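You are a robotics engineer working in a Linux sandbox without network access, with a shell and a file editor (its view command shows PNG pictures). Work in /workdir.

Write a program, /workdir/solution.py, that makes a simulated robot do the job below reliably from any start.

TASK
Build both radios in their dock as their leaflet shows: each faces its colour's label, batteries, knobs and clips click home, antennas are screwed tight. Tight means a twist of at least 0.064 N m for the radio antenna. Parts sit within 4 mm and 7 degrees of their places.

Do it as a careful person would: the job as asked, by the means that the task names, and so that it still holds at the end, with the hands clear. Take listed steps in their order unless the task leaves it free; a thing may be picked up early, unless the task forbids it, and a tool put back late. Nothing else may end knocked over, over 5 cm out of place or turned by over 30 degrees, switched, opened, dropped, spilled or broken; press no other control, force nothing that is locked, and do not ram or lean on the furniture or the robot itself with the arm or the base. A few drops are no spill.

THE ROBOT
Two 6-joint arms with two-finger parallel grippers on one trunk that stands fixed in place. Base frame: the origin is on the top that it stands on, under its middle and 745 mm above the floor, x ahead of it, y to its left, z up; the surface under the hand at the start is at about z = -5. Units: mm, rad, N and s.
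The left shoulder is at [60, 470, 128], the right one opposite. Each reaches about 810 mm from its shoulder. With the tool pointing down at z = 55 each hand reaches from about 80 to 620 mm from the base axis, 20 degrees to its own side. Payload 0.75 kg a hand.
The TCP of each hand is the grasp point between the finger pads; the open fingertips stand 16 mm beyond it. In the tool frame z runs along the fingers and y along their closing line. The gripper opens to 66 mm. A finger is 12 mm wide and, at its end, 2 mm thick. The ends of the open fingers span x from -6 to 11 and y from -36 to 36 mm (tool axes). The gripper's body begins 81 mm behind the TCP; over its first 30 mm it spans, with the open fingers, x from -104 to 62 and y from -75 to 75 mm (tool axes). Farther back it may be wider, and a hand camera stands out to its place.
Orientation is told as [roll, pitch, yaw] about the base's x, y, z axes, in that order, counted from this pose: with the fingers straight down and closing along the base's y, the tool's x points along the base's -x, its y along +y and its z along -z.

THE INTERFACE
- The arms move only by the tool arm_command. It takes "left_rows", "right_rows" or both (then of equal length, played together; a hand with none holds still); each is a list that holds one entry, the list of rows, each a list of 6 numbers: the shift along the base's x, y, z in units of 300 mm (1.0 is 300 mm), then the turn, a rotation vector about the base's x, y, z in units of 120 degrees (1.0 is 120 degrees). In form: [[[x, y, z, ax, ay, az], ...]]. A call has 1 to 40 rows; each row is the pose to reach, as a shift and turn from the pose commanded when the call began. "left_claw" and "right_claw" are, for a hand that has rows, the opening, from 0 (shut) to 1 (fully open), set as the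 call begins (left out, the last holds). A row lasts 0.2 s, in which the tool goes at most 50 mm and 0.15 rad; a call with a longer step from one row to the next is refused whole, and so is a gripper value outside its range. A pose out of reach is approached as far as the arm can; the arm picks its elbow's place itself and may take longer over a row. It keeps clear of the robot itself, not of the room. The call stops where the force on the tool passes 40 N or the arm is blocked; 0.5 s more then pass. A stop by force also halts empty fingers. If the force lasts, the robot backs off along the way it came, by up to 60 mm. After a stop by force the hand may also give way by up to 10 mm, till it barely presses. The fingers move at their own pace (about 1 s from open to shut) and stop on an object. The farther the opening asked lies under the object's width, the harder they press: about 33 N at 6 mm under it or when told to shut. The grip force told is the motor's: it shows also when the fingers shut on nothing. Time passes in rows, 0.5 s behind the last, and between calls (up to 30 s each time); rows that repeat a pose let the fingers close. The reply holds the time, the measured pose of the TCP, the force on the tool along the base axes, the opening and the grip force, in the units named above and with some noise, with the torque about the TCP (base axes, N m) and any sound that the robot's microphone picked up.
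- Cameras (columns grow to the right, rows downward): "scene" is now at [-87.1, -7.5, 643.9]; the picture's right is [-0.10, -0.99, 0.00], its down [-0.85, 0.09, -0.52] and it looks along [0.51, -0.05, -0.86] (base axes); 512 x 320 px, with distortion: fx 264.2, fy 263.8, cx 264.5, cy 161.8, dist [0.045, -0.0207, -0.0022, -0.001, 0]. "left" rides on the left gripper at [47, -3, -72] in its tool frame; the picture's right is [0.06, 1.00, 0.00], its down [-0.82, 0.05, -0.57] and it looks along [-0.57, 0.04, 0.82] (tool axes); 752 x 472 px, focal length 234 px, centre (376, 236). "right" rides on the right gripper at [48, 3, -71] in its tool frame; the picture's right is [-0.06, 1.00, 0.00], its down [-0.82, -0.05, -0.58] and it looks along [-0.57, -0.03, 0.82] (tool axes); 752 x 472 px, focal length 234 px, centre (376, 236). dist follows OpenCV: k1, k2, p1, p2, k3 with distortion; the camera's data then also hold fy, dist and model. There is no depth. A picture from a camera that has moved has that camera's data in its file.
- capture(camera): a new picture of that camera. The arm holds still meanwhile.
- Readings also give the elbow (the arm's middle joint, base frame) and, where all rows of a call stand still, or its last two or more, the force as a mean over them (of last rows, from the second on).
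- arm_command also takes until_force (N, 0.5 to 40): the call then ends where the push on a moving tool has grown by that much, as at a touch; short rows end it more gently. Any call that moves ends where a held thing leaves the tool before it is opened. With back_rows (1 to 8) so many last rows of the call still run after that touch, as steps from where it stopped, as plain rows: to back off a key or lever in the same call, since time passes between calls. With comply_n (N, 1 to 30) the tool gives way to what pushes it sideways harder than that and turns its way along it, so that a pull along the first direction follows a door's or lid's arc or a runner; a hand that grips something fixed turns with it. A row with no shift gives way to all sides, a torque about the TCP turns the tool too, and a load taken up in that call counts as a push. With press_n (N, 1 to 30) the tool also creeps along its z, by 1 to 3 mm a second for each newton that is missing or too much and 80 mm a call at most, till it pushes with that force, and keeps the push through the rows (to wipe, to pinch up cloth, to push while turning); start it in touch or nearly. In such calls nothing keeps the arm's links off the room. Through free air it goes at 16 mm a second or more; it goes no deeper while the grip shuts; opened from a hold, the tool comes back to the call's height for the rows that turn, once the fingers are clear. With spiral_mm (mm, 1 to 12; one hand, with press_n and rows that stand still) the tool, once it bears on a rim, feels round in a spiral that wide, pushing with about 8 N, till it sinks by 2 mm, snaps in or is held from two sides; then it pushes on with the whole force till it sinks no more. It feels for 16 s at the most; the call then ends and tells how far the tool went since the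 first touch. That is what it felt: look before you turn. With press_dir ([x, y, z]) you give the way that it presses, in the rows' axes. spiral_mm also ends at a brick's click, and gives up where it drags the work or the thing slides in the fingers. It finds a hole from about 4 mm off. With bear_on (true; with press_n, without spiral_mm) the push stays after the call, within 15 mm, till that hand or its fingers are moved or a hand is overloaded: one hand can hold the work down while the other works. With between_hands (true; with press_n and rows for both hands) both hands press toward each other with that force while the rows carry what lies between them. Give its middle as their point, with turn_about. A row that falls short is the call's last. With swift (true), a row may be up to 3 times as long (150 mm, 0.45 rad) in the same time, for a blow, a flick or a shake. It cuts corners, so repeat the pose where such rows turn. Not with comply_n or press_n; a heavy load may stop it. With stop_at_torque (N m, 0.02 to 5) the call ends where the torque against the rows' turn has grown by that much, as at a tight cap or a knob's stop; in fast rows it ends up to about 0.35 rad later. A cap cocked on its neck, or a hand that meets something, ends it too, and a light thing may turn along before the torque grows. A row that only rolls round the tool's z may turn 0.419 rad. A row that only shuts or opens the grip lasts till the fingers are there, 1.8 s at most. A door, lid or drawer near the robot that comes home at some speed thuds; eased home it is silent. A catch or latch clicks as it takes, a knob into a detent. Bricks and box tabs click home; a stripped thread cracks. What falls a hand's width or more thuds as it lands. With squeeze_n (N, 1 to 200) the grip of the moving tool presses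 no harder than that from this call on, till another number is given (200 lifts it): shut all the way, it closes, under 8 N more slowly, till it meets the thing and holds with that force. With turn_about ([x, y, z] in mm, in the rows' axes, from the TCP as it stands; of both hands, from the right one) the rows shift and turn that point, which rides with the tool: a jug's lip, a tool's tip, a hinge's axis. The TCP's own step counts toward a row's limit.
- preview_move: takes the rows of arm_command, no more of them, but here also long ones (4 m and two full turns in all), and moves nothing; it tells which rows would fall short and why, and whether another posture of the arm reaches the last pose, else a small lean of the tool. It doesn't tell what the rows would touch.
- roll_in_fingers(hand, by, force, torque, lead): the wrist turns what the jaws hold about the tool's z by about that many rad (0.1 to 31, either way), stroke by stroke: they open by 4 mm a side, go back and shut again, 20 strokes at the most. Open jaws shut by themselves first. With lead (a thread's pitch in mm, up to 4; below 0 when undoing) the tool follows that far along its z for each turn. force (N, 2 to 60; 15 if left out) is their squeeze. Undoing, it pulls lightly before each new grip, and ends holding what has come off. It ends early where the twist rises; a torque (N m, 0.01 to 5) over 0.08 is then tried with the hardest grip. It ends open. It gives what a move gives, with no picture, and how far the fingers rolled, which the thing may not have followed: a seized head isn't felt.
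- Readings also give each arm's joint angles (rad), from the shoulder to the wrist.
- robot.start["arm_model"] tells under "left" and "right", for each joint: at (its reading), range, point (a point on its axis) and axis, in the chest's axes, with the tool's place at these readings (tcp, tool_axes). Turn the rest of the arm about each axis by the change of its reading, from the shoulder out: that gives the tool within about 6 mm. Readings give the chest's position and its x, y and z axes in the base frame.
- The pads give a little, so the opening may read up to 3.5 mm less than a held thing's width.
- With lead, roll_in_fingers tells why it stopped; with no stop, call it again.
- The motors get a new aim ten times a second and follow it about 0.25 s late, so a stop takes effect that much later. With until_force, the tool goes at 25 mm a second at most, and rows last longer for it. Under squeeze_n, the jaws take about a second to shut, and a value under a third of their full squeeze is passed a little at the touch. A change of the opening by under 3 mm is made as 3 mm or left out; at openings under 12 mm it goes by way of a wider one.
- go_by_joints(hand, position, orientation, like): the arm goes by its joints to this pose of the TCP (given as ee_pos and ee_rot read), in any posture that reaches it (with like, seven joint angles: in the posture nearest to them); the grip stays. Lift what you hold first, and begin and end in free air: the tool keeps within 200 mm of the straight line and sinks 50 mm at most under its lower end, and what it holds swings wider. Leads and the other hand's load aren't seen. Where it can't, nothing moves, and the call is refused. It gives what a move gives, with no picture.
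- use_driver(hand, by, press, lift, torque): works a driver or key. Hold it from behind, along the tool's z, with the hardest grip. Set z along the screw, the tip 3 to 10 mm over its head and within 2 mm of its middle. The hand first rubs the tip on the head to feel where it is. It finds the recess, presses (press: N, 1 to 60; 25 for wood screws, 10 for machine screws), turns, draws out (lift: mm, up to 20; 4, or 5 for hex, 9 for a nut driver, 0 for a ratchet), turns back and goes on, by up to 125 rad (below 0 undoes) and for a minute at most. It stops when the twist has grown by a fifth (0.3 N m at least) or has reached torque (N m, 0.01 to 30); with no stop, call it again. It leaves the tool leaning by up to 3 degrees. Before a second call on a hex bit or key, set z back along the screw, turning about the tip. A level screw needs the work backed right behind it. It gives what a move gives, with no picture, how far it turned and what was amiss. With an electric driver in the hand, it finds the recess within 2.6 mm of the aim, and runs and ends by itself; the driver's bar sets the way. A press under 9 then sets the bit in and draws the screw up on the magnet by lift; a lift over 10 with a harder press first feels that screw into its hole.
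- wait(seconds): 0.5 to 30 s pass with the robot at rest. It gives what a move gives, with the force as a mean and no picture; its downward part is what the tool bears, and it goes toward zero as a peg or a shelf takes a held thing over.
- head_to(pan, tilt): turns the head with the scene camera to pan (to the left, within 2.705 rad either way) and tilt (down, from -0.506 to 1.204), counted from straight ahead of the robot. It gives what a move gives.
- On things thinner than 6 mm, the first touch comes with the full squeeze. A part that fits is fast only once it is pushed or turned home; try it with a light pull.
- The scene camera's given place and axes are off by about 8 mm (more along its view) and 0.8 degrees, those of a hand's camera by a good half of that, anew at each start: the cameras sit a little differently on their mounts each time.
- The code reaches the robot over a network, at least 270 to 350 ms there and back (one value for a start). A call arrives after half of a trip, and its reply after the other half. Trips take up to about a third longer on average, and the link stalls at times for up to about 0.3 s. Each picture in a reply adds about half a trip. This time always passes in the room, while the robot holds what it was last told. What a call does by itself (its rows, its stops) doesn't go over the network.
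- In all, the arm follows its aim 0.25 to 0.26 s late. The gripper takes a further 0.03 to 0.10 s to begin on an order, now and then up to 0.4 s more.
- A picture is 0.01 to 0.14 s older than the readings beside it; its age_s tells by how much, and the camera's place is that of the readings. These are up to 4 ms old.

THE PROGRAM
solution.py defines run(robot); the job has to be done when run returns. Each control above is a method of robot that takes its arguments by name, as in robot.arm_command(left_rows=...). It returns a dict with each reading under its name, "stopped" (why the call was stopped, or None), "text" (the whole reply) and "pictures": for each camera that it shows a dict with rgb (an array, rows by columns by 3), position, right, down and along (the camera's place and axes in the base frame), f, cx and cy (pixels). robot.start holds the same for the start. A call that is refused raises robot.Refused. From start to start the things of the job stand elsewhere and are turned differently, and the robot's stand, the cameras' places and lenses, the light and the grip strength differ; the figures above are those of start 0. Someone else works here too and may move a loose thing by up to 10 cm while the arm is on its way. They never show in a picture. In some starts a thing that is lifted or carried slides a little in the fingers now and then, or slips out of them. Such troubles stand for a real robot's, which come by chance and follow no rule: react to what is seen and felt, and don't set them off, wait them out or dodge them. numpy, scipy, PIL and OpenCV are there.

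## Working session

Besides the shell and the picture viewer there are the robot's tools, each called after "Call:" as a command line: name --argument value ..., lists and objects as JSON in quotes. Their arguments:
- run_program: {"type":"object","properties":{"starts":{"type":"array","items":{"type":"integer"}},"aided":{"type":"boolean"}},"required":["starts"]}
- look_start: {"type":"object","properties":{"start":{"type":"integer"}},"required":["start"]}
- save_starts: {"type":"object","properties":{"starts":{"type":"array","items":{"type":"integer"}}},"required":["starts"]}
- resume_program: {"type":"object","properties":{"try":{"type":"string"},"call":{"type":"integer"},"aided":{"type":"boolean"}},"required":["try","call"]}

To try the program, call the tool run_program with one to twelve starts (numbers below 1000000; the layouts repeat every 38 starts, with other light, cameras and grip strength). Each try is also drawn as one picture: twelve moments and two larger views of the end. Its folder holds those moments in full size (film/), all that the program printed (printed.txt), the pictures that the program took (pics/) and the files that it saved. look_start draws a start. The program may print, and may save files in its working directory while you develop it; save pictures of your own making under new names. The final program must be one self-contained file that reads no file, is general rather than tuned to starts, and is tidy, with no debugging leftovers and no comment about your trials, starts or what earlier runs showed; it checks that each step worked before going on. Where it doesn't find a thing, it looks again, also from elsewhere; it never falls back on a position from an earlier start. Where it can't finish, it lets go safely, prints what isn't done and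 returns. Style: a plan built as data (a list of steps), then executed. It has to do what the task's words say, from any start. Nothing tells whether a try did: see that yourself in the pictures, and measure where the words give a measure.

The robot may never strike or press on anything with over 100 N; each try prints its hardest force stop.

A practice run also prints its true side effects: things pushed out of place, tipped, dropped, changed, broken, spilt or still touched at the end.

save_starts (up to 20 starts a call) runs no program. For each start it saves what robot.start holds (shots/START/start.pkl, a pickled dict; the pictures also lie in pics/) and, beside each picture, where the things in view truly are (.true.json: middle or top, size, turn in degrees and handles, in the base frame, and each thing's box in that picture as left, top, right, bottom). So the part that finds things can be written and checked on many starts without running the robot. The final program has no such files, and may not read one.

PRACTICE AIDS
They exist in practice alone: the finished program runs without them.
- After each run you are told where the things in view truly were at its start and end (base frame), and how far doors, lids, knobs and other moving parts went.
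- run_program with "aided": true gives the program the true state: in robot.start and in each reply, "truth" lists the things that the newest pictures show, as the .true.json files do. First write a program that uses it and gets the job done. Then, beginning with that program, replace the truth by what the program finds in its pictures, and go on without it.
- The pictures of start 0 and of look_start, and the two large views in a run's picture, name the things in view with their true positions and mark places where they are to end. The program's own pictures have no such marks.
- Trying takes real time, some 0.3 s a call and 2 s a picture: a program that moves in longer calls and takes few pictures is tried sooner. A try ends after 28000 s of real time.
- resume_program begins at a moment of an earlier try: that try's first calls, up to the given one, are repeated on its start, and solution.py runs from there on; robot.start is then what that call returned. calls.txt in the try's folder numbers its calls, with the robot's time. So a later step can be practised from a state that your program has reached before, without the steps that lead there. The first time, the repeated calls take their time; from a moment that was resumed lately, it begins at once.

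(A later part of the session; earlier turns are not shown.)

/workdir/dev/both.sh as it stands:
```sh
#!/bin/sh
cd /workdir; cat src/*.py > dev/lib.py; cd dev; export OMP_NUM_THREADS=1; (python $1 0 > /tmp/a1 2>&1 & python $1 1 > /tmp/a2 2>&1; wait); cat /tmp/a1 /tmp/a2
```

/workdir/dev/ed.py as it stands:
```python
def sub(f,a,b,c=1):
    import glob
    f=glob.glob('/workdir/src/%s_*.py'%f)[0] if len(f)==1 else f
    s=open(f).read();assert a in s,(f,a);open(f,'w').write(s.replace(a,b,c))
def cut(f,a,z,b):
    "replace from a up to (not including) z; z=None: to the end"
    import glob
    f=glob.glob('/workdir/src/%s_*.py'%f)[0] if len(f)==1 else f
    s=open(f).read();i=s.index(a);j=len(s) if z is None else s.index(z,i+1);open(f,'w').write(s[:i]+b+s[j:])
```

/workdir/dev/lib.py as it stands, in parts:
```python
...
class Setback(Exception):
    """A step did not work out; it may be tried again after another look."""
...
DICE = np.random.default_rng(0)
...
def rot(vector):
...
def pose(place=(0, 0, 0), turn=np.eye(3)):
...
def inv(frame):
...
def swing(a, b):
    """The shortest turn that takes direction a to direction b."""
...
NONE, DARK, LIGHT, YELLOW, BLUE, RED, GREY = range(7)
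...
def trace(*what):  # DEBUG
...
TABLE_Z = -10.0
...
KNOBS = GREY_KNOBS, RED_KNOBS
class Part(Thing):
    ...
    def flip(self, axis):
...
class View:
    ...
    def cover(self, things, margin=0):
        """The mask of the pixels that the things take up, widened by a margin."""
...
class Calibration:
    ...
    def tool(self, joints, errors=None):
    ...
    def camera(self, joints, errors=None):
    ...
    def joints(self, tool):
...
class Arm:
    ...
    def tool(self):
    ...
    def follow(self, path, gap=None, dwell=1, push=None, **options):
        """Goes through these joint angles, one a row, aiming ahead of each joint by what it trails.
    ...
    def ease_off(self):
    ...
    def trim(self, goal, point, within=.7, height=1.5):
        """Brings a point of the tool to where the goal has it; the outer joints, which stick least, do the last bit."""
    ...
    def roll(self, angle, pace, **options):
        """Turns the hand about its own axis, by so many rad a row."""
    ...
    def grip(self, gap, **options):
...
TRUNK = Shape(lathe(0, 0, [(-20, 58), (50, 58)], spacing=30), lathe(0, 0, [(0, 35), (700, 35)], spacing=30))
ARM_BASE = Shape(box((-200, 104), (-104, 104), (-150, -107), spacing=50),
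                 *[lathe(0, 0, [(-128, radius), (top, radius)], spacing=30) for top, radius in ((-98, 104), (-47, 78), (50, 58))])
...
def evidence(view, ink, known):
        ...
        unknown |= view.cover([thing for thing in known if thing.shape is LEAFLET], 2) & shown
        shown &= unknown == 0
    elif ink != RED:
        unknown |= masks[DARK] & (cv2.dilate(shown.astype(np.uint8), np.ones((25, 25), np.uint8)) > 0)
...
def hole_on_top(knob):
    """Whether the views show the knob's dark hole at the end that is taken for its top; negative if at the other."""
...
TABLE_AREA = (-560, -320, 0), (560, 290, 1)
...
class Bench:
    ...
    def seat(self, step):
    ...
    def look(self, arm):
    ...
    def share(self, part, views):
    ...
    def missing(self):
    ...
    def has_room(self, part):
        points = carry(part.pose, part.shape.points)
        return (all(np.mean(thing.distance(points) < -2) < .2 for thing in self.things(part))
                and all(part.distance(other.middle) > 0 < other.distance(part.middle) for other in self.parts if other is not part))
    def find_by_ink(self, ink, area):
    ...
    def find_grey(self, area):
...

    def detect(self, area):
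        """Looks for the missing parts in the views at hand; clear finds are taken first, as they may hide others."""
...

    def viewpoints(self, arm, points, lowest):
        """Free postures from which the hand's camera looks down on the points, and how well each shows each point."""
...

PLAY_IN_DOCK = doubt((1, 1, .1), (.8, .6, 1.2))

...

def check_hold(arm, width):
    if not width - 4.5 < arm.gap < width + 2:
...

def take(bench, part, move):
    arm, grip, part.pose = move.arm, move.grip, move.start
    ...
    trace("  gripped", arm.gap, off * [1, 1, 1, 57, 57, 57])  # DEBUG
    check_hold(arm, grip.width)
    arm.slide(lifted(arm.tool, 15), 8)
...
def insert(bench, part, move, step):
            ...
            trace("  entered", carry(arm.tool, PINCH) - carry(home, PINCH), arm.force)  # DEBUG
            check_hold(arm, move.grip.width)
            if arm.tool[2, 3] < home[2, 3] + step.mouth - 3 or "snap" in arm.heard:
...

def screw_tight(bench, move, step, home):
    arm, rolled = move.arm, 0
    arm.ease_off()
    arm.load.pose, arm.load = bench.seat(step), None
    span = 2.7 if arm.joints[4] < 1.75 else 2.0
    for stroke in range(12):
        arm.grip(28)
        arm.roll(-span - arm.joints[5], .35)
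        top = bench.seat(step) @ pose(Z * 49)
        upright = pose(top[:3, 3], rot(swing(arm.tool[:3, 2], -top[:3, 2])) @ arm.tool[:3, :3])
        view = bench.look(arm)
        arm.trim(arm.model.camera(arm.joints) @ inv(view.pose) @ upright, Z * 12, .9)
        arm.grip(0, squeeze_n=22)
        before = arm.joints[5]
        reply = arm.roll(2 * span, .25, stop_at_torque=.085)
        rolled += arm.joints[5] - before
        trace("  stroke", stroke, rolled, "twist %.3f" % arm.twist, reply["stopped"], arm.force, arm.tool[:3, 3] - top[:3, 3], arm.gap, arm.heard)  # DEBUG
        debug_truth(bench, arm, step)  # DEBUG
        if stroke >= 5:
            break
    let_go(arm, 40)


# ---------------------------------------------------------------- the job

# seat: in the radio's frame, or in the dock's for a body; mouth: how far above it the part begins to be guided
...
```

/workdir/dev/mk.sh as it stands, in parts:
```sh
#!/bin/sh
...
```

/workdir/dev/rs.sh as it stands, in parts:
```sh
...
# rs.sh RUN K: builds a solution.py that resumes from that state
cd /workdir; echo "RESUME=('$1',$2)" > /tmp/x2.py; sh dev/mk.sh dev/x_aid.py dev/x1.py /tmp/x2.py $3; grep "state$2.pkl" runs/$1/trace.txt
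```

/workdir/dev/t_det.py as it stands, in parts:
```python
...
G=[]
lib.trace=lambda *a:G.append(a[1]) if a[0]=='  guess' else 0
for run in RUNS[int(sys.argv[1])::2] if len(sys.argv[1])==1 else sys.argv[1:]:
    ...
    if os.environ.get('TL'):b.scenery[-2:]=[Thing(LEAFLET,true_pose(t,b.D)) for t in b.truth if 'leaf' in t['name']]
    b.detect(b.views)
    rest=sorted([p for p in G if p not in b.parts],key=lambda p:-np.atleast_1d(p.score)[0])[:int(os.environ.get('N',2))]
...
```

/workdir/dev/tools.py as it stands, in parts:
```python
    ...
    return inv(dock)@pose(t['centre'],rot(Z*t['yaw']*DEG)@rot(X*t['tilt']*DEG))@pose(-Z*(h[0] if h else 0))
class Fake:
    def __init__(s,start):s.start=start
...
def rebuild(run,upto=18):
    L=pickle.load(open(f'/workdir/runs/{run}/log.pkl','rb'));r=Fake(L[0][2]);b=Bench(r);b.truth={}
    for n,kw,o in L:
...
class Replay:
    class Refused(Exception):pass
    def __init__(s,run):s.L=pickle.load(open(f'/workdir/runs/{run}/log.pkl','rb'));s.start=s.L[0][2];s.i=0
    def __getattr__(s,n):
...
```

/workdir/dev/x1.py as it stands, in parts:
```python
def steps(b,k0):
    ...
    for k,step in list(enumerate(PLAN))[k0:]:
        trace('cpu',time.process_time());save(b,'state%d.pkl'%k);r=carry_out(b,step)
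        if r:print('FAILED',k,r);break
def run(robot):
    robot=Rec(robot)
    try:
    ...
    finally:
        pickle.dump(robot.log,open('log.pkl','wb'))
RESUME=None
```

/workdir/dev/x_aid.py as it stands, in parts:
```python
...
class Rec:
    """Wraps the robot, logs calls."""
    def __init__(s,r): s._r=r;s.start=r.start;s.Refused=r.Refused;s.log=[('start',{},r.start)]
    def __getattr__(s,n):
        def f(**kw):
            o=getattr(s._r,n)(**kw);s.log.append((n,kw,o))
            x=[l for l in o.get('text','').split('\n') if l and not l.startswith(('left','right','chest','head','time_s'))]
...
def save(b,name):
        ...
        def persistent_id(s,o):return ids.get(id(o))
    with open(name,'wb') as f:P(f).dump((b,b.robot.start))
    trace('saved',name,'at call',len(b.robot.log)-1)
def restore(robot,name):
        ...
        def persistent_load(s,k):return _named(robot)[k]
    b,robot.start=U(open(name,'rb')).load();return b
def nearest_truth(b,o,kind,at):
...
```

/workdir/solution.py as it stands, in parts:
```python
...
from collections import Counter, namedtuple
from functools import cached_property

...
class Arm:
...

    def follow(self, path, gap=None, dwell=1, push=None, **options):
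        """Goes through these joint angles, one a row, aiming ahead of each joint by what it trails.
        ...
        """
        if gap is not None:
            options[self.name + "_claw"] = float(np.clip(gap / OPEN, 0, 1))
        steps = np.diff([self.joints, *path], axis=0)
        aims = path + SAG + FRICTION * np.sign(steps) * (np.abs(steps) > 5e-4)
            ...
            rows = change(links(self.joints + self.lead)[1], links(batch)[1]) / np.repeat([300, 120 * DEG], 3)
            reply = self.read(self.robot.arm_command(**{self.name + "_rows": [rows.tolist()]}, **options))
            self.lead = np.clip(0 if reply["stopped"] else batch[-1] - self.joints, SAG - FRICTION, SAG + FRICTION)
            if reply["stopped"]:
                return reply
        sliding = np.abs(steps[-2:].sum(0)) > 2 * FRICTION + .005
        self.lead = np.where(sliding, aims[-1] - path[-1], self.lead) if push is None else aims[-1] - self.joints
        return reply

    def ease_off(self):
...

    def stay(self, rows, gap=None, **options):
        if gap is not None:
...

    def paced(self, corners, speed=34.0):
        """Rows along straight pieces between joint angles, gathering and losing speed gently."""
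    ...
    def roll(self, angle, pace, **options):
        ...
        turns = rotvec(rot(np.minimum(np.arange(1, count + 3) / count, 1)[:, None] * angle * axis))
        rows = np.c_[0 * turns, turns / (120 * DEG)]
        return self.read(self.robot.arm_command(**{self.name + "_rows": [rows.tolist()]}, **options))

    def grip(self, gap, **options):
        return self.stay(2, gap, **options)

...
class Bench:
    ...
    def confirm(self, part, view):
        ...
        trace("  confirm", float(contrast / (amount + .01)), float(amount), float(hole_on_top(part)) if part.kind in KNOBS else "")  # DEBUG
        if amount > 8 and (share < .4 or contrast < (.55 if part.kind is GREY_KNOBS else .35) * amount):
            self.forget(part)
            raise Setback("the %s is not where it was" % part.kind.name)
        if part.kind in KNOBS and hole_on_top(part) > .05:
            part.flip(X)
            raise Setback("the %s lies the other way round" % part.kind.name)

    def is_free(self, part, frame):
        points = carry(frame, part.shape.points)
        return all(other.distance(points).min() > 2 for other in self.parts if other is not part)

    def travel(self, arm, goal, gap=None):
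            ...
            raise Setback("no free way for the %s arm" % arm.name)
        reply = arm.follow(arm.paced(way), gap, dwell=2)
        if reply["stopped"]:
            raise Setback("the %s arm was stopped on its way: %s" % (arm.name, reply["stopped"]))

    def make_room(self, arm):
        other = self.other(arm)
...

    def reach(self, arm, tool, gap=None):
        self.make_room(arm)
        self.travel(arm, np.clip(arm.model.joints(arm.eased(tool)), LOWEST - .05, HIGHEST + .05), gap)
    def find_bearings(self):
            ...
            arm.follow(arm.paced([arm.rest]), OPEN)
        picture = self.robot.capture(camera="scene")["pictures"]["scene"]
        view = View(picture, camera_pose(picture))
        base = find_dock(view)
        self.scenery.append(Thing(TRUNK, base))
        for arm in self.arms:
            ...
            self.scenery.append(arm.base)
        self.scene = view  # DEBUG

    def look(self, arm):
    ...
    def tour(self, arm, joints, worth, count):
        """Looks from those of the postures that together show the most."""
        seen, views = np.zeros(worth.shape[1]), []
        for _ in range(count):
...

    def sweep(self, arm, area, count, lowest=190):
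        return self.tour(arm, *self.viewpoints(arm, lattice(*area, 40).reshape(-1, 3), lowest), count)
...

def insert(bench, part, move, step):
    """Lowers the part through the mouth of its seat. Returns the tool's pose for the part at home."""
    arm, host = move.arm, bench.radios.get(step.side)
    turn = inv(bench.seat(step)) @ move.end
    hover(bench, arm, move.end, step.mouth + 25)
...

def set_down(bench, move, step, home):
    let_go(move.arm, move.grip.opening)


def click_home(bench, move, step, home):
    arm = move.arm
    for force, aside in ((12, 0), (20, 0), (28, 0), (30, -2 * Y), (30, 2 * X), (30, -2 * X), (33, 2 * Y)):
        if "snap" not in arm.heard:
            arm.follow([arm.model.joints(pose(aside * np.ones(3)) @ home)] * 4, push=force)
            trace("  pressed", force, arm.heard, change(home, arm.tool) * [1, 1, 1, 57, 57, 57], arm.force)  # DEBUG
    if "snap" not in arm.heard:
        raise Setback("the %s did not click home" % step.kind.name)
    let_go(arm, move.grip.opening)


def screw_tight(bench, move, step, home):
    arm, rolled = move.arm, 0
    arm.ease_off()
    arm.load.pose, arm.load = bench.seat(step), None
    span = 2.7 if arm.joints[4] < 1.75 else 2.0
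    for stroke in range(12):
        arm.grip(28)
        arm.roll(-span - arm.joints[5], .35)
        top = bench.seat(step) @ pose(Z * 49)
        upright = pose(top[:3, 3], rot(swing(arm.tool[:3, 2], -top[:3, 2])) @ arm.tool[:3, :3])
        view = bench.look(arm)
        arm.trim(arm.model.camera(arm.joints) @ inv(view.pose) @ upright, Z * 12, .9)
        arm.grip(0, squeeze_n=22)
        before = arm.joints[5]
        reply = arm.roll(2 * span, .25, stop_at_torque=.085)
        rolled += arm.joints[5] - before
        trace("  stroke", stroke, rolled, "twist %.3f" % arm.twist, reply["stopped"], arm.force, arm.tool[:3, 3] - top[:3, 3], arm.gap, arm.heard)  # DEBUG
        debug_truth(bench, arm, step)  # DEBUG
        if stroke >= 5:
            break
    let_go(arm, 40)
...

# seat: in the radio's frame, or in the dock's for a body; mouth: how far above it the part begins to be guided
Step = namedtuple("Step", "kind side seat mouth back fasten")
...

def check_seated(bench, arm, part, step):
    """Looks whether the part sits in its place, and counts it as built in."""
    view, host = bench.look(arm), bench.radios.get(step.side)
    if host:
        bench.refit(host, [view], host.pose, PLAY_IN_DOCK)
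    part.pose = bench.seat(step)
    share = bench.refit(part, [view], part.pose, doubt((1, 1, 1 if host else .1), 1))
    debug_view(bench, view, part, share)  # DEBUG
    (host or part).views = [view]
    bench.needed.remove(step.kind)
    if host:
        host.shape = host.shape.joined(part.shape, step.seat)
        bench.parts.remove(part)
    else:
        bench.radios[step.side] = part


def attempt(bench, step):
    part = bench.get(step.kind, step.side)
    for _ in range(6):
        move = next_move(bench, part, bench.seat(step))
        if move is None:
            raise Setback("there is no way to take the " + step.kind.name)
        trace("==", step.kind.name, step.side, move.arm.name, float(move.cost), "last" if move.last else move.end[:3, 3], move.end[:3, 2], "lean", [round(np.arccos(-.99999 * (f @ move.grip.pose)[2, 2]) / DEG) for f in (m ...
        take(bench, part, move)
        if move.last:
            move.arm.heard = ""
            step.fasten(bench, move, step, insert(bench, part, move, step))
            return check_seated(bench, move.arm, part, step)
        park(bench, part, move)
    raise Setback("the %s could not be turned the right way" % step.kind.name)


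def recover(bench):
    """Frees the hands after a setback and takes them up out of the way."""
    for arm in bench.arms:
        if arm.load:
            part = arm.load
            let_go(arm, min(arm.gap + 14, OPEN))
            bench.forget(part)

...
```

Call:
resume_program --try "026_start5" --call 554 --aided true

```text
start 5: the program ran to its end; ended at 1312 s after 92 calls; force stops 0; side effects: tw aerial d is still touched; picture: runs/028_start5/film.png
truly, at the start (base frame, mm): yellow radio body middle [437.0, 197.0, 62.0], turned -18.0 degrees; blue radio body middle [361.0, -205.0, 62.0], turned 43.0 degrees; battery pack middle [400.0, -39.0, 11.0], turned -42.0 degrees; grey channel knob middle [431.0, 271.0, 10.0], turned 45.0 degrees; red volume knob middle [190.0, 152.0, 0.0], turned -94.0 degrees; belt clip middle [416.0, 80.0, 7.0], turned 33.0 degrees; radio antenna middle [404.0, 329.0, 46.0], turned -97.0 degrees; battery pack middle [347.0, -315.0, 42.0], turned 40.0 degrees; grey channel knob middle [156.0, -344.0, 10.0], turned -26.0 degrees; red volume knob middle [385.0, 9.0, 12.0], turned -61.0 degrees; belt clip middle [270.0, -362.0, 7.0], turned 111.0 degrees; radio antenna middle [321.0, -356.0, 46.0], turned -97.0 degrees; radio leaflet middle [549.0, -313.0, 126.0], turned -93.0 degrees; sauce pump leaflet middle [632.0, 180.0, 126.0], turned -97.0 degrees
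truly, at the end (base frame, mm): yellow radio body middle [297.0, 44.0, 82.0], turned -97.0 degrees; blue radio body middle [287.0, -53.0, 82.0], turned -97.0 degrees; battery pack middle [309.0, 42.0, 89.0], turned -98.0 degrees; grey channel knob middle [287.0, 44.0, 144.0], turned 156.0 degrees; red volume knob middle [285.0, 25.0, 142.0], turned -25.0 degrees; belt clip middle [310.0, 42.0, 107.0], turned -98.0 degrees; radio antenna middle [289.0, 63.0, 176.0], turned -157.0 degrees; battery pack middle [297.0, -55.0, 88.0], turned -97.0 degrees; grey channel knob middle [278.0, -53.0, 144.0], turned -68.0 degrees; red volume knob middle [275.0, -72.0, 142.0], turned -153.0 degrees; belt clip middle [300.0, -55.0, 107.0], turned -98.0 degrees; radio antenna middle [321.0, -356.0, 46.0], turned -97.0 degrees; twin radio dock middle [293.0, -5.0, 24.0], turned -97.0 degrees; white parts board middle [303.0, -6.0, 29.0], turned -97.0 degrees; sauce pump leaflet middle [632.0, 180.0, 126.0], turned -97.0 degrees; radio leaflet middle [549.0, -313.0, 126.0], turned -93.0 degrees
a q 114.4 tw 0.034 rel -23.0 -97.0 176.0 
f q 117.7 tw 0.037 rel -26.0 -97.0 176.0 
f q 121.2 tw 0.015 rel -30.0 -97.0 176.0 
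f q 124.8 tw 0.029 rel -33.0 -97.0 176.0 
f q 128.5 tw 0.095 rel -36.0 -98.0 176.0 
f q 131.4 tw 0.078 rel -38.0 -99.0 176.0 
f q 134.9 tw 0.076 rel -41.0 -99.0 176.0 
f q 138.1 tw 0.069 rel -44.0 -99.0 176.0 
f q 141.6 tw 0.118 rel -48.0 -99.0 176.0 
f q 144.9 tw 0.115 rel -50.0 -99.0 176.0 
f q 148.2 tw 0.138 rel -53.0 -99.0 176.0 
f q 151.8 tw 0.132 rel -55.0 -99.0 176.0 
f q 155.3 tw 0.118 rel -59.0 -99.0 176.0 
f q 158.3 tw 0.249 rel -60.0 -99.0 176.0 
f q 161.4 tw 0.243 rel -60.0 -99.0 176.0 
f q 164.9 tw 0.242 rel -60.0 -99.0 176.0 
f q 168.5 tw 0.213 rel -60.0 -99.0 176.0 
b q 168.1 tw 0.010 rel -60.0 -99.0 176.0 
b q 165.5 tw -0.038 rel -60.0 -96.0 176.0 
b q 164.1 tw -0.116 rel -59.0 -96.0 176.0 
b q 161.8 tw -0.116 rel -58.0 -95.0 176.0 
b q 159.6 tw -0.149 rel -56.0 -95.0 176.0 
b q 157.2 tw -0.106 rel -54.0 -95.0 176.0 
b q 154.4 tw -0.109 rel -52.0 -95.0 176.0 
b q 152.3 tw -0.155 rel -50.0 -95.0 176.0 
f q 155.5 tw 0.072 rel -50.0 -98.0 176.0 
f q 159.6 tw 0.116 rel -53.0 -99.0 176.0 
f q 164.3 tw 0.151 rel -57.0 -99.0 176.0 
f q 168.2 tw 0.236 rel -60.0 -99.0 176.0 
f q 173.3 tw 0.165 rel -60.0 -99.0 176.0 
f q 177.8 tw 0.197 rel -60.0 -99.0 176.0 
f q 182.2 tw 0.246 rel -60.0 -99.0 176.0 
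f q 186.7 tw 0.248 rel -60.0 -99.0 176.0 
f q 191.3 tw 0.237 rel -60.0 -99.0 176.0 
f q 195.7 tw 0.233 rel -60.0 -99.0 176.0 
f q 200.9 tw 0.216 rel -60.0 -99.0 176.0 
f q 205.2 tw 0.177 rel -60.0 -99.0 176.0 
f q 209.0 tw 0.356 rel -60.0 -99.0 176.0 
f q 214.4 tw 0.238 rel -60.0 -99.0 176.0 
f q 218.4 tw 0.303 rel -60.0 -99.0 176.0 
f q 223.7 tw 0.259 rel -60.0 -99.0 176.0 
f q 228.2 tw 0.186 rel -60.0 -99.0 176.0 
f q 232.7 tw 0.240 rel -60.0 -99.0 176.0 
f q 237.1 tw 0.225 rel -60.0 -99.0 176.0 
f q 242.7 tw 0.104 rel -60.0 -97.0 176.0
```

```bash
cd /workdir && cat runs/028_start5/printed.txt
```

```text
a q 114.4 tw 0.034 rel -23.0 -97.0 176.0 
f q 117.7 tw 0.037 rel -26.0 -97.0 176.0 
f q 121.2 tw 0.015 rel -30.0 -97.0 176.0 
f q 124.8 tw 0.029 rel -33.0 -97.0 176.0 
f q 128.5 tw 0.095 rel -36.0 -98.0 176.0 
f q 131.4 tw 0.078 rel -38.0 -99.0 176.0 
f q 134.9 tw 0.076 rel -41.0 -99.0 176.0 
f q 138.1 tw 0.069 rel -44.0 -99.0 176.0 
f q 141.6 tw 0.118 rel -48.0 -99.0 176.0 
f q 144.9 tw 0.115 rel -50.0 -99.0 176.0 
f q 148.2 tw 0.138 rel -53.0 -99.0 176.0 
f q 151.8 tw 0.132 rel -55.0 -99.0 176.0 
f q 155.3 tw 0.118 rel -59.0 -99.0 176.0 
f q 158.3 tw 0.249 rel -60.0 -99.0 176.0 
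f q 161.4 tw 0.243 rel -60.0 -99.0 176.0 
f q 164.9 tw 0.242 rel -60.0 -99.0 176.0 
f q 168.5 tw 0.213 rel -60.0 -99.0 176.0 
b q 168.1 tw 0.010 rel -60.0 -99.0 176.0 
b q 165.5 tw -0.038 rel -60.0 -96.0 176.0 
b q 164.1 tw -0.116 rel -59.0 -96.0 176.0 
b q 161.8 tw -0.116 rel -58.0 -95.0 176.0 
b q 159.6 tw -0.149 rel -56.0 -95.0 176.0 
b q 157.2 tw -0.106 rel -54.0 -95.0 176.0 
b q 154.4 tw -0.109 rel -52.0 -95.0 176.0 
b q 152.3 tw -0.155 rel -50.0 -95.0 176.0 
f q 155.5 tw 0.072 rel -50.0 -98.0 176.0 
f q 159.6 tw 0.116 rel -53.0 -99.0 176.0 
f q 164.3 tw 0.151 rel -57.0 -99.0 176.0 
f q 168.2 tw 0.236 rel -60.0 -99.0 176.0 
f q 173.3 tw 0.165 rel -60.0 -99.0 176.0 
f q 177.8 tw 0.197 rel -60.0 -99.0 176.0 
f q 182.2 tw 0.246 rel -60.0 -99.0 176.0 
f q 186.7 tw 0.248 rel -60.0 -99.0 176.0 
f q 191.3 tw 0.237 rel -60.0 -99.0 176.0 
f q 195.7 tw 0.233 rel -60.0 -99.0 176.0 
f q 200.9 tw 0.216 rel -60.0 -99.0 176.0 
f q 205.2 tw 0.177 rel -60.0 -99.0 176.0 
f q 209.0 tw 0.356 rel -60.0 -99.0 176.0 
f q 214.4 tw 0.238 rel -60.0 -99.0 176.0 
f q 218.4 tw 0.303 rel -60.0 -99.0 176.0 
f q 223.7 tw 0.259 rel -60.0 -99.0 176.0 
f q 228.2 tw 0.186 rel -60.0 -99.0 176.0 
f q 232.7 tw 0.240 rel -60.0 -99.0 176.0 
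f q 237.1 tw 0.225 rel -60.0 -99.0 176.0 
f q 242.7 tw 0.104 rel -60.0 -97.0 176.0 
```

```bash
cd /workdir && rm -rf runs/027* runs/028*
cat > /tmp/e.py <<'E'
import sys;sys.path.insert(0,'dev')
from ed import *
cut('i','def screw_tight',None,'''def screw_tight(bench, move, step, home):
    """Turns the antenna in, stroke by stroke; the light grip slips before the thread can come to harm."""
    arm, neck, rolled = move.arm, bench.seat(step) @ pose(Z * 49), 0
    arm.ease_off()
    arm.load.pose, arm.load = bench.seat(step), None
    span = 2.75 if arm.joints[4] < 1.75 else 2.05
    while rolled < 2 * THREAD:
        arm.grip(28)
        arm.roll(-span - arm.joints[5], .35)
        upright = pose(neck[:3, 3], rot(swing(arm.tool[:3, 2], -neck[:3, 2])) @ arm.tool[:3, :3])
        view = bench.look(arm)
        arm.trim(arm.model.camera(arm.joints) @ inv(view.pose) @ upright, Z * 12, 1.1)
        arm.grip(0, squeeze_n=24)
        check_hold(arm, move)
        stopped = arm.roll(2 * span - .4, .25, stop_at_torque=TIGHT)["stopped"]
        rolled += max(arm.joints[5] + span, 2)
        trace("  stroke", rolled, "twist %.3f" % arm.twist, arm.force, arm.tool[:3, 3] - neck[:3, 3], arm.gap, arm.heard)  # DEBUG
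        if stopped or arm.twist > TIGHT:
            twists = [arm.roll(angle, .06) and arm.twist for angle in (.3, .1, .1)]
            trace("  twists", np.array(twists) * 100)  # DEBUG
            if np.median(twists) > TIGHT and rolled > .85 * THREAD:
                arm.follow([arm.joints] * 2, push=4)
                return let_go(arm, 40)
    raise Setback("the antenna does not come tight")
''')
sub('i','PLAY_IN_DOCK = ','THREAD, TIGHT = 6 * np.pi, .09  # the turn of an antenna till it seats, and the twist to reach, in N m\nPLAY_IN_DOCK = ')
cut('i','def check_hold','def take','''def check_hold(arm, move):
    if not -4.5 < arm.gap - move.grip.width < 2:
        raise Setback("the part is not in the fingers")


''')
sub('i','check_hold(arm, grip.width)','check_hold(arm, move)',9)
sub('i','check_hold(arm, move.grip.width)','check_hold(arm, move)',9)
sub('g','''        return (all(np.mean(thing''','''        return (points[:, 2].min() > TABLE_Z - 3.5
                and all(np.mean(thing''')
cut('g','    def detect(','    def viewpoints','''    def detect(self, area, least=.45):
        """Looks for the missing parts in the views at hand; clear finds are taken first, as they may hide others."""
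        for ink in (YELLOW, BLUE, RED, DARK, GREY):
            while any(kind.ink == ink for kind in self.missing()):
                known, guesses = len(self.parts), self.find_grey(area) if ink == GREY else self.find_by_ink(ink, area)
                for score, part in sorted(guesses, key=lambda guess: -guess[0]):
                    bar = .66 if ink == GREY else least if len(self.parts) == known else .7
                    if part:  # DEBUG
                        part.score = score, self.share(part, part.views)  # DEBUG
                        debug_guess(self, part, score > bar and part.kind in self.missing() and self.has_room(part))  # DEBUG
                    if score > bar and part.kind in self.missing() and self.has_room(part):
                        self.parts.append(part.flip(X) if part.kind in KNOBS and hole_on_top(part) > 0 else part)
                        part.doubtful = (ink == GREY or score < .7 or self.share(part, part.views) < .84
                                         or (part.kind in KNOBS and hole_on_top(part) > -.2))
                if len(self.parts) == known:
                    break

''')
sub('f','''        shown &= unknown == 0
''','''        unknown |= view.cover([thing for thing in known if thing.shape in (TRUNK, ARM_BASE)], 7)
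        shown &= unknown == 0
''')
sub('dev/t_det.py',"lib.trace=lambda *a:G.append(a[1]) if a[0]=='  guess' else 0","lib.debug_guess=lambda b,p,ok:G.append(p)")
sub('dev/t_det.py',"b.detect(b.views)","b.detect(TABLE_AREA)")
E
python /tmp/e.py; ls /tmp/bench_* | wc -l; time sh dev/both.sh t_det.py
```

```text
13
0 ye 77/84 !e1 a152|bl 71/93 !e1 a10|re 71/96 !e1 a8|re 67/94|cl 86/98|ba 84/98|ba 81/97|cl 79/92|an 82/94|an 78/91|gr 78/80 !e3 a5|gr 72/91  REJ re 69/97|re 67/92 85s
4 ye 64/85|bl 60/86|re 67/91|re 64/97|ba 84/96|cl 82/98|an 78/93|an 76/94|ba 76/96|cl 74/93|gr 73/95|gr 71/75 !e3 a41  REJ gr 71/60 !e125 a84|re 64/89 53s
7 ye 68/93 !e3 a178|bl 62/79|re 76/94|re 73/85|ba 86/97|ba 86/96|cl 83/97|an 82/93|an 78/93|cl 75/98|gr 76/95|gr 73/84 !e4 a38  REJ ba 82/92|gr 77/75 !e60 a68 78s
14 ye 71/89|bl 71/88 !e1 a94|re 73/96 !e1 a8|re 72/99|ba 87/99|ba 82/98 !e1 a9|an 82/94|cl 79/97|cl 77/97|an 68/84 !e3 a2|gr 78/70 !e200 a40|gr 73/86 !e1 a64  REJ gr 73/72 !e197 a43|gr 72/92 61s
17 ye 67/91 !e3 a0|bl 59/79 !e2 a169|re 71/98|re 67/95|cl 82/96|an 82/94|ba 82/98|an 80/95|ba 80/98|cl 77/91|gr 89/99|gr 73/88 !e3 a8  REJ gr 71/70 !e189 a26|re 69/99 46s
26 ye 63/80|bl 62/92|re 74/93|re 69/91|an 81/91|an 79/91|ba 78/96|cl 72/91|cl 71/95|ba 57/82|gr 81/88|gr 74/73 !e1 a7  REJ ba 80/97|re 71/89 72s
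37 ye 70/91|bl 68/87|re 67/96|re 63/90|ba 85/99|ba 83/97|an 80/94|cl 73/94 !e2 a9|an 72/89|cl 72/94|gr 79/74 !e2 a60|gr 70/79 !e1 a73  REJ cl 69/94|re 67/98 68s
5 ye 65/86|bl 67/91|re 76/85 !e2 a28|re 71/92|cl 82/95|an 81/86|ba 79/90|cl 70/70 !e8 a118|an 77/93|ba 72/94 !e3 a1|gr 78/92|gr 68/91 !e1 a8  REJ gr 72/64 !e266 a77|gr 69/71 !e272 a63 53s
3 ye 65/83|bl 59/89|re 70/88|re 66/94|cl 80/97|an 79/90|ba 77/98 !e2 a16|cl 77/93|an 76/92|ba 71/98|gr 88/98|gr 72/66  REJ gr 74/92 !e291 a87|re 70/85 57s
13 ye 68/91|bl 64/90|re 74/98 !e3 a4|re 70/98|ba 87/98|cl 81/97|an 78/93|cl 77/97|an 76/96|ba 65/85|gr 77/90|gr 66/83  REJ gr 71/56 !e330 a56|ba 65/85 57s
15 ye 74/86|bl 67/87|re 72/99|re 72/88|cl 85/99|an 81/92|an 76/89|ba 72/84|ba 67/88|cl 65/85|gr 77/70 !e2 a26|gr 74/93  REJ gr 69/63 !e248 a40|ba 67/87 102s
20 ye 71/85 !e2 a56|bl 71/89|re 69/98|re 69/71|ba 90/99|cl 81/98|an 81/87|cl 80/97|ba 70/89|an 82/94|gr 81/97 !e1 a83|gr 76/84 !e1 a90  REJ cl 79/96|gr 69/66 !e242 a2 64s
34 ye 73/94|bl 63/91|re 73/90|re 61/85|cl 82/98|ba 81/97|an 79/96|an 76/85 !e3 a1|cl 73/95|ba 72/91 !e1 a13|gr 86/99|gr 69/79 !e0 a10  REJ gr 72/70 !e195 a43|re 72/87 56s
real	7m46.516s
user	14m3.767s
sys	0m6.008s
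```

```bash
cd /workdir/dev && export OMP_NUM_THREADS=1; (python t_plan.py $(seq 0 2 37) > /tmp/p1 2>&1 & python t_plan.py $(seq 1 2 37) > /tmp/p2 2>&1; wait); cat /tmp/p1 /tmp/p2 | sort -n
```

```text
0 ye:22LL bl:25RL ba:32LL ba:55RRR gr:47LLL gr:34LL re:10L re:10R cl:63LLL cl:44RR an:5L an:23RL 20s
1 ye:29LL bl:6R ba:52LLL ba:34RR gr:30LL gr:54RRR re:26RL re:9R cl:58LLL cl:45RR an:5L an:8R 17s
2 ye:5L bl:6R ba:34LL ba:52RRR gr:31LL gr:33LR re:13L re:9R cl:42LL cl:47RR an:6L an:6R 12s
3 ye:6L bl:8R ba:37LL ba:30RL gr:52LLL gr:52RRL re:25LL re:11R cl:44LL cl:60RLL an:5L an:21RL 17s
4 ye:5L bl:5R ba:33LL ba:32RR gr:48LLL gr:33RR re:10L re:26RR cl:41LL cl:41RR an:6L an:6R 12s
5 ye:6L bl:6R ba:54RRL ba:13R gr:50LLL gr:48RRR re:33LL re:11R cl:57LL cl:58RR an:6L an:6R 14s
6 ye:5L bl:29RR ba:52LLL ba:55RRR gr:29LL gr:53RRR re:9L re:9R cl:46LL cl:41RR an:5L an:8R 18s
7 ye:24LL bl:43RRR ba:34LL ba:32RR gr:56RRL gr:29RR re:9L re:50RRR cl:40LL cl:40RR an:5L an:6R 20s
8 ye:20RL bl:6R ba:51LLL ba:34RR gr:48LLL gr:32RR re:9L re:9R cl:41LL cl:63RRR an:5L an:8R 17s
9 ye:5L bl:6R ba:35LL ba:33RR gr:33LL gr:48RRR re:10L re:9R cl:50LL cl:64RRR an:5L an:7R 13s
10 ye:5L bl:11L ba:32LL ba:56RRR gr:27LL gr:52RRR re:9L re:52RRR cl:41LL cl:49RR an:5L an:18R 16s
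11 ye:6L bl:5R ba:54LLL ba:54RRR gr:52LLL gr:50RRR re:12L re:9R cl:42LL cl:58RRR an:7L an:6R 19s
12 ye:7L bl:43RRR ba:38LL ba:52RLR gr:32RL gr:48RRR re:12R re:8R cl:44LL cl:41RR an:8L an:6R 18s
13 ye:5L bl:5R ba:32LL ba:NONE(40,93) gr:48LLL gr:71LLR re:9L re:44RR cl:40LL cl:56RRR an:5L an:6R 13s
14 ye:24LL bl:42RRR ba:34LL ba:32RR gr:31LL gr:54RRR re:9L re:27RR cl:62LLL cl:41RR an:5L an:8R 20s
15 ye:24LL bl:41RRR ba:60LLL ba:51RRR gr:49LL gr:49RRR re:9L re:25LR cl:43LL cl:57RRR an:5L an:6R 24s
16 ye:5L bl:8R ba:NONE(-38,83) ba:52RRR gr:47LLL gr:31RR re:8L re:27RR cl:NONE(-280,99) cl:43RR an:5L an:8R 11s
17 ye:12R bl:43RRR ba:33LL ba:53RRR gr:32LL gr:31RR re:8L re:9R cl:57LL cl:40RR an:5L an:6R 15s
18 ye:6L bl:5R ba:52LLL ba:51RRR gr:23L gr:48RRR re:54LLL re:9R cl:40LL cl:46RR an:6L an:5R 15s
19 ye:6L bl:6R ba:53LLL ba:33RR gr:51LLL gr:32RR re:11R re? cl:42LL cl:40RR an:6L an:6R 14s
20 ye:24RR bl:12R ba:33LL ba:NONE(75,87) gr:31RR gr:28RR re:10L re:8R cl:41LL cl:48RR an:6L an:6R 11s
21 ye:9R bl:5R ba:33LL ba:32RR gr:32LL gr:48RRR re:11L re:30RR cl:43LL cl:40RR an:6L an:6R 13s
22 ye:6L bl:5R ba:37LL ba:34RR gr:58LLL gr:49RRR re:53LLL re:8R cl:41LL cl:41RR an:7L an:7R 15s
23 ye:14R bl:5R ba:54LLL ba:54LLR gr:29LL gr:48RRR re:9L re:9R cl:63LLL cl:43RR an:6L an:7R 17s
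24 ye:9L bl:5R ba:34RR ba:50RRR gr:31RR gr:51RRR re:27LR re:8R cl:61LRR cl:40RR an:11L an:5R 16s
25 ye:5L bl:6R ba:50LLL ba:54LLR gr:30LL gr:48RRR re:50LLL re:8R cl:40LL cl:58LL an:5L an:6R 16s
26 ye:24LL bl:5R ba:NONE(-31,-96) ba:33RR gr:48LLL gr:50RRR re:10L re:52RRR cl:NONE(-347,24) cl:59RRR an:5L an:5R 14s
27 ye:6L bl:5R ba:33LL ba:28RR gr:49LLL gr:39RR re:11R re:8R cl:41LL cl:42RR an:6L an:6R 12s
28 ye:5L bl:6R ba:37LL ba:30RR gr:51LLL gr:38RR re:9L re:14R cl:57LLL cl:40RR an:5L an:6R 13s
29 ye:5L bl:5R ba:31LL ba:NONE(73,-91) gr:31LL gr:48RRR re:9L re:10R cl:39LL cl:52RR an:5L an:6R 10s
30 ye:43LLL bl:5R ba:52LLL ba:51RRR gr:52LLL gr:31RR re:10L re:9R cl:42LL cl:40RR an:6L an:6R 20s
31 ye:7L bl:5R ba:45LL ba:32RR gr:51RRR gr:38RR re:16L re:8R cl:44LL cl:39RR an:8L an:5R 13s
32 ye:7L bl:5R ba:33LL ba:36RR gr:50RLL gr:53RRR re:10L re:8R cl:40LL cl:47RR an:6L an:6R 13s
33 ye:5L bl:5R ba:31LL ba:51RRR gr:41LL gr:29RR re:9L re:10R cl:43LL cl:62RRR an:5L an:5R 14s
34 ye:5L bl:9R ba:33LL ba:NONE(14,-104) gr:29LL gr:47RRR re:50LLL re:56RRR cl:40LL cl:40RR an:5L an:6R 12s
35 ye:6L bl:5R ba:42RL ba:50RRR gr:33LL gr:50RRR re:33LR re:30RR cl:43LL cl:62RRR an:7L an:5R 17s
36 ye:5L bl:5R ba:54LLL ba:32RR gr:50LLL gr:47RRR re:9L re:10R cl:57LLL cl:NONE(378,-24) an:5L an:6R 15s
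37 ye:5L bl:20RR ba:50LLL ba:34RR gr:30LL gr:55RRR re:8L re:10R cl:64LLL cl:40RR an:5L an:6R 16s
```

```bash
cd /workdir && cat > /tmp/e.py <<'E'
import sys;sys.path.insert(0,'dev')
from ed import *
sub('a','from functools','from contextlib import suppress\nfrom functools')
# arm: refusals and stops become setbacks
sub('d','''            reply = self.read(self.robot.arm_command(**{self.name + "_rows": [rows.tolist()]}, **options))
            self.lead = np.clip(0 if reply["stopped"] else batch[-1] - self.joints, SAG - FRICTION, SAG + FRICTION)
            if reply["stopped"]:
                return reply
''','''            stopped = self.command(rows, gap)
            self.lead = np.clip(0 if stopped else batch[-1] - self.joints, SAG - FRICTION, SAG + FRICTION)
            if stopped and push is None:
                raise Setback("the %s arm was %s" % (self.name, stopped))
            if stopped:
                return
''')
sub('d','''aims[-1] - self.joints
        return reply
''','''aims[-1] - self.joints
''')
sub('d','''    def follow(self, path, gap=None, dwell=1, push=None, **options):''','''    def command(self, rows, gap=None, **options):
        """Plays the rows; returns why they were stopped, or None."""
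        if gap is not None:
            options[self.name + "_claw"] = float(np.clip(gap / OPEN, 0, 1))
        try:
            return self.read(self.robot.arm_command(**{self.name + "_rows": [rows.tolist()]}, **options))["stopped"]
        except self.robot.Refused as refusal:
            raise Setback(str(refusal)) from refusal

    def follow(self, path, gap=None, dwell=1, push=None):''')
sub('d','''        if gap is not None:
            options[self.name + "_claw"] = float(np.clip(gap / OPEN, 0, 1))
        steps =''','''        steps =''')
cut('d','    def stay(','    def paced','')
sub('d','''        rows = np.c_[0 * turns, turns / (120 * DEG)]
        return self.read(self.robot.arm_command(**{self.name + "_rows": [rows.tolist()]}, **options))
''','''        return self.command(np.c_[0 * turns, turns / (120 * DEG)], **options)
''')
sub('d','''        return self.stay(2, gap, **options)''','''        self.command(np.zeros((2, 6)), gap, **options)''')
sub('g','''        reply = arm.follow(arm.paced(way), gap, dwell=2)
        if reply["stopped"]:
            raise Setback("the %s arm was stopped on its way: %s" % (arm.name, reply["stopped"]))
''','''        arm.follow(arm.paced(way), gap, dwell=2)
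''')
cut('g','    def make_room','    def reach','''    def withdraw(self, arm):
        if np.abs(arm.joints - arm.rest).max() > .1:
            self.travel(arm, arm.rest)

''')
sub('g','self.make_room(arm)','self.withdraw(self.other(arm))',9)
cut('g','        picture = self.robot.capture(camera="scene")','        self.scenery.append(Thing(TRUNK','''        for pan, tilt in ((0, 1), (.35, .9), (-.35, .9), (0, .7), (0, 1.2)):
            picture = self.robot.capture(camera="scene")["pictures"]["scene"]
            base = find_dock(View(picture, camera_pose(picture)))
            if base is not None:
                break
            self.robot.head_to(pan=pan, tilt=tilt)
        else:
            raise Setback("the dock was not found")
''')
sub('g','        self.scene = view  # DEBUG\n','')
cut('g','        if amount > 8 and','    def is_free','''        if part.kind in KNOBS and hole_on_top(part) > .05:
            part.flip(X).doubtful = share < .4
            raise Setback("the %s lies the other way round" % part.kind.name)
        if amount > 8 and (share < .4 or contrast < (.55 if part.kind is GREY_KNOBS else .35) * amount):
            self.forget(part)
            raise Setback("the %s is not where it was" % part.kind.name)

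''')
sub('g','least if len(self.parts) == known else .7','least if len(self.parts) == known else clear')
sub('g','ink == GREY or score < .7 or','ink == GREY or score < clear or')
sub('g','for ink in (YELLOW, BLUE, RED, DARK, GREY):','for ink, clear in ((YELLOW, .58), (BLUE, .58), (RED, .58), (DARK, .7), (GREY, .66)):')
sub('g','bar = .66 if ink == GREY else least if len(self.parts) == known else clear','bar = least if len(self.parts) == known and ink != GREY else clear')
cut('g','        seen, views = np.zeros(worth','    def sweep','''        seen, novelty, views = np.zeros(worth.shape[1]), np.ones(len(joints)), []
        self.withdraw(self.other(arm))
        for _ in range(2 * count):
            best = np.argmax(novelty * (worth / (.5 + seen) ** 2).sum(1))
            novelty = np.minimum(novelty, length(joints - joints[best]))
            with suppress(Setback):
                self.travel(arm, joints[best], OPEN)
                views.append(self.look(arm))
                seen += worth[best]
            if len(views) == count:
                return views
        raise Setback("the %s arm finds no place to look from" % arm.name)

''')
sub('i','''stop_at_torque=TIGHT)["stopped"]''','stop_at_torque=TIGHT)')
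sub('i','''            twists = [arm.roll(angle, .06) and arm.twist for angle in (.3, .1, .1)]
''','''            twists = []
            for angle in (.3, .1, .1):
                arm.roll(angle, .06)
                twists.append(arm.twist)
''')
cut('i','def set_down','def screw_tight','''def set_down(bench, move, step, home):
    arm = move.arm
    for force in (6, 12):
        if arm.tool[2, 3] > home[2, 3] + 2.5:
            arm.slide(home, 4, push=force)
    let_go(arm, move.grip.opening)


def clicks(arm, tool):
    """Presses down at this pose, harder and harder, till a click is heard."""
    for force, x, y in ((12, 0, 0), (20, 0, 0), (28, 0, 0), (30, 0, -2), (30, 2, 0), (30, -2, 0), (33, 0, 2)):
        if "snap" not in arm.heard:
            arm.follow([arm.model.joints(pose((x, y, 0)) @ tool)] * 4, push=force)
            trace("  pressed", force, arm.heard, change(tool, arm.tool) * [1, 1, 1, 57, 57, 57], arm.force)  # DEBUG
    return "snap" in arm.heard


def click_home(bench, move, step, home):
    """Presses the part home as it is held, or else with the shut fingertips on its top."""
    arm = move.arm
    clicked = clicks(arm, home)
    let_go(arm, move.grip.opening)
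    if not clicked:
        on_top = lifted(home, (carry(bench.seat(step), step.kind.shape.high) - carry(home, Z * TIP_Z))[2])
        arm.grip(0)
        arm.trim(lifted(on_top, 18), PINCH)
        arm.slide(on_top, 4, push=3)
        clicked = clicks(arm, on_top)
        let_go(arm, 0)
        arm.grip(OPEN)
    if not clicked:
        raise Setback("the %s did not click home" % step.kind.name)


''')
sub('i','def insert(','''def free_hand(bench, part, move):
    """After a setback: puts a part that is still held back where it was, and draws the fingers off."""
    arm = move.arm
    if arm.load:
        with suppress(Setback):
            check_hold(arm, move)
            arm.slide(arm.eased(lifted(arm.tool, 30)), 8)
            park(bench, part, move._replace(end=move.start))
            part.doubtful = True
    if arm.load:
        part.pose = arm.tool @ inv(arm.grasp)
        bench.forget(part)
        if arm.gap > 3:
            way = lifted(arm.tool, -np.arange(0, 400, 2)[:, None])
            room = hand_room(way, hand_balls(arm.gap, part.shape, arm.grasp), bench.things())
            arm.slide(way[np.argmax(room < 1)], push=0)
    if arm.load or hand_room(arm.tool[None], hand_balls(arm.gap), bench.things())[0] < 10:
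        let_go(arm, max(move.grip.opening, arm.gap + 6))


def insert(''')
sub('i','''    arm, host = move.arm, bench.radios.get(step.side)
    turn =''','''    arm, host = move.arm, bench.radios.get(step.side)
    arm.heard, turn = "",''')
cut('j','def check_seated',None,'''def check_seated(bench, arm, part, step):
    """Looks whether the part sits in its place, and counts it as built in."""
    view, host = bench.look(arm), bench.radios.get(step.side)
    if host:
        bench.refit(host, [view], host.pose, PLAY_IN_DOCK)
    part.pose = bench.seat(step)
    share = bench.refit(part, [view], part.pose, doubt(1, 1) if host else PLAY_IN_DOCK)
    debug_view(bench, view, part, share)  # DEBUG
    off = change(bench.seat(step), part.pose)
    if host:
        host.shape = host.shape.joined(part.shape, step.seat)
        bench.parts.remove(part)
    elif share > .5 and length(off[:3]) < 4 and length(off[3:]) < 6 * DEG:
        bench.radios[step.side] = part
    else:
        raise Setback("the %s does not sit in the dock" % part.kind.name)
    bench.needed.remove(step.kind)


def advance(bench, step):
    """Moves the step's part once: into its place, or to where it can be taken better. Returns whether it is built in."""
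    part = bench.get(step.kind, step.side)
    move = next_move(bench, part, bench.seat(step))
    if move is None:
        raise Setback("there is no way to take the " + step.kind.name)
    trace("==", step.kind.name, step.side, move.arm.name, float(move.cost), "last" if move.last else move.end[:3, 3], move.end[:3, 2], "lean", [round(np.arccos(-.99999 * (f @ move.grip.pose)[2, 2]) / DEG) for f in (move.start, move.end)], move.grip[1:])  # DEBUG
    try:
        take(bench, part, move)
        if move.last:
            step.fasten(bench, move, step, insert(bench, part, move, step))
            check_seated(bench, move.arm, part, step)
        else:
            park(bench, part, move)
    except Setback as setback:
        trace("!", str(setback))  # DEBUG
        free_hand(bench, part, move)
        raise
    return move.last


def carry_out(bench, step):
    """Does one step, with new attempts after setbacks."""
    troubles = []
    for _ in range(24):
        try:
            if advance(bench, step):
                return
        except Setback as setback:
            troubles.append(str(setback))
            trace("!!", troubles[-1])  # DEBUG
            if len(troubles) == PATIENCE:
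                break
    raise Setback(troubles[-1] if troubles else "the %s could not be turned the right way" % step.kind.name)


def run(robot):
    bench, to_do = Bench(robot, [step.kind for step in PLAN]), list(PLAN)
    try:
        bench.find_bearings()
        bench.survey()
        while to_do:
            carry_out(bench, to_do[0])
            to_do.pop(0)
        print("Both radios are built.")
    except Setback as setback:
        names = ["%s (%s radio)" % (step.kind.name, "yellow" if step.side < 0 else "blue") for step in to_do]
        print("Stopped: %s. Not done: %s." % (setback, ", ".join(names)))
    for arm in bench.arms:
        if arm.model:
            with suppress(Setback):
                bench.withdraw(arm)
''')
sub('j','# seat: in','PATIENCE = 5  # setbacks in one step\n# seat: in')
sub('dev/x1.py',"""r=carry_out(b,step)
        if r:print('FAILED',k,r);break
""","""
        try:carry_out(b,step)
        except Setback as r:print('FAILED',k,r);trace('FAILED',k,str(r));break
    else:trace('DONE')
    for a in b.arms:b.withdraw(a)
""")
E
python /tmp/e.py; sh dev/mk.sh dev/x_aid.py dev/x1.py; python -m pyflakes solution.py 2>&1 | head; python -c "import runpy;runpy.run_path('solution.py')"; grep -n "b.scene\b" dev/*.py | head -3; free -g | head -2; du -sh runs/025_start5
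```

```text
python3.13: No module named pyflakes
               total        used        free      shared  buff/cache   available
Mem:               3           0           3           0           0           3
888M	runs/025_start5
```

```bash
cd /workdir && cat > /tmp/e.py <<'E'
import sys;sys.path.insert(0,'dev')
from ed import *
sub('dev/x_aid.py',"s.log=[('start',{},r.start)]","s.log=[('start',{},r.start)];s.f=open('log.pkls','wb');pickle.dump(s.log[0],s.f)")
sub('dev/x_aid.py',"s.log.append((n,kw,o))","pickle.dump((n,kw,o),s.f);s.f.flush();s.log.append((n,kw,{k:v for k,v in o.items() if k!='pictures'}))")
sub('dev/x1.py',"        pickle.dump(robot.log,open('log.pkl','wb'))","        import resource,time;trace('peak MB',resource.getrusage(0).ru_maxrss//1024,'cpu',time.process_time())")
sub('dev/x1.py',"P(f).dump((b,b.robot.start))","P(f).dump((b,b.robot.start));pickle.dump(DICE.bit_generator.state,f)")
sub('dev/x1.py',"b,robot.start=U(open(name,'rb')).load();return b","f=open(name,'rb');b,robot.start=U(f).load();DICE.bit_generator.state=pickle.load(f);return b")
sub('dev/tools.py',"class Fake:","""def read_log(run):
    import os
    if os.path.exists(f'/workdir/runs/{run}/log.pkl'):return pickle.load(open(f'/workdir/runs/{run}/log.pkl','rb'))
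    L=[];f=open(f'/workdir/runs/{run}/log.pkls','rb')
    while f.peek(1):L.append(pickle.load(f))
    return L
class Fake:""")
sub('dev/tools.py',"L=pickle.load(open(f'/workdir/runs/{run}/log.pkl','rb'));r=Fake","L=read_log(run);r=Fake")
sub('dev/tools.py',"s.L=pickle.load(open(f'/workdir/runs/{run}/log.pkl','rb'));s.start","s.L=read_log(run);s.start")
E
python /tmp/e.py; sh dev/mk.sh dev/x_aid.py dev/x1.py; rm -f runs/025*/state*.pkl runs/026*/state*; du -sh runs/025_start5/* | sort -h | tail -4; df -h . | tail -1
```

```text
1.7M	runs/025_start5/film.png
3.2M	runs/025_start5/film
48M	runs/025_start5/pics
102M	runs/025_start5/log.pkl
/dev/vda        252G  3.5G   78G   5% /Traceback (most recent call last):
  File "/tmp/e.py", line 6, in <module>
    sub('dev/x1.py',"P(f).dump((b,b.robot.start))","P(f).dump((b,b.robot.start));pickle.dump(DICE.bit_generator.state,f)")
    ~~~^^^^^^^^^^^^^^^^^^^^^^^^^^^^^^^^^^^^^^^^^^^^^^^^^^^^^^^^^^^^^^^^^^^^^^^^^^^^^^^^^^^^^^^^^^^^^^^^^^^^^^^^^^^^^^^^^^^
  File "/workdir/dev/ed.py", line 4, in sub
    s=open(f).read();assert a in s,(f,a);open(f,'w').write(s.replace(a,b,c))
                            ^^^^^^
AssertionError: ('dev/x1.py', 'P(f).dump((b,b.robot.start))')
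```

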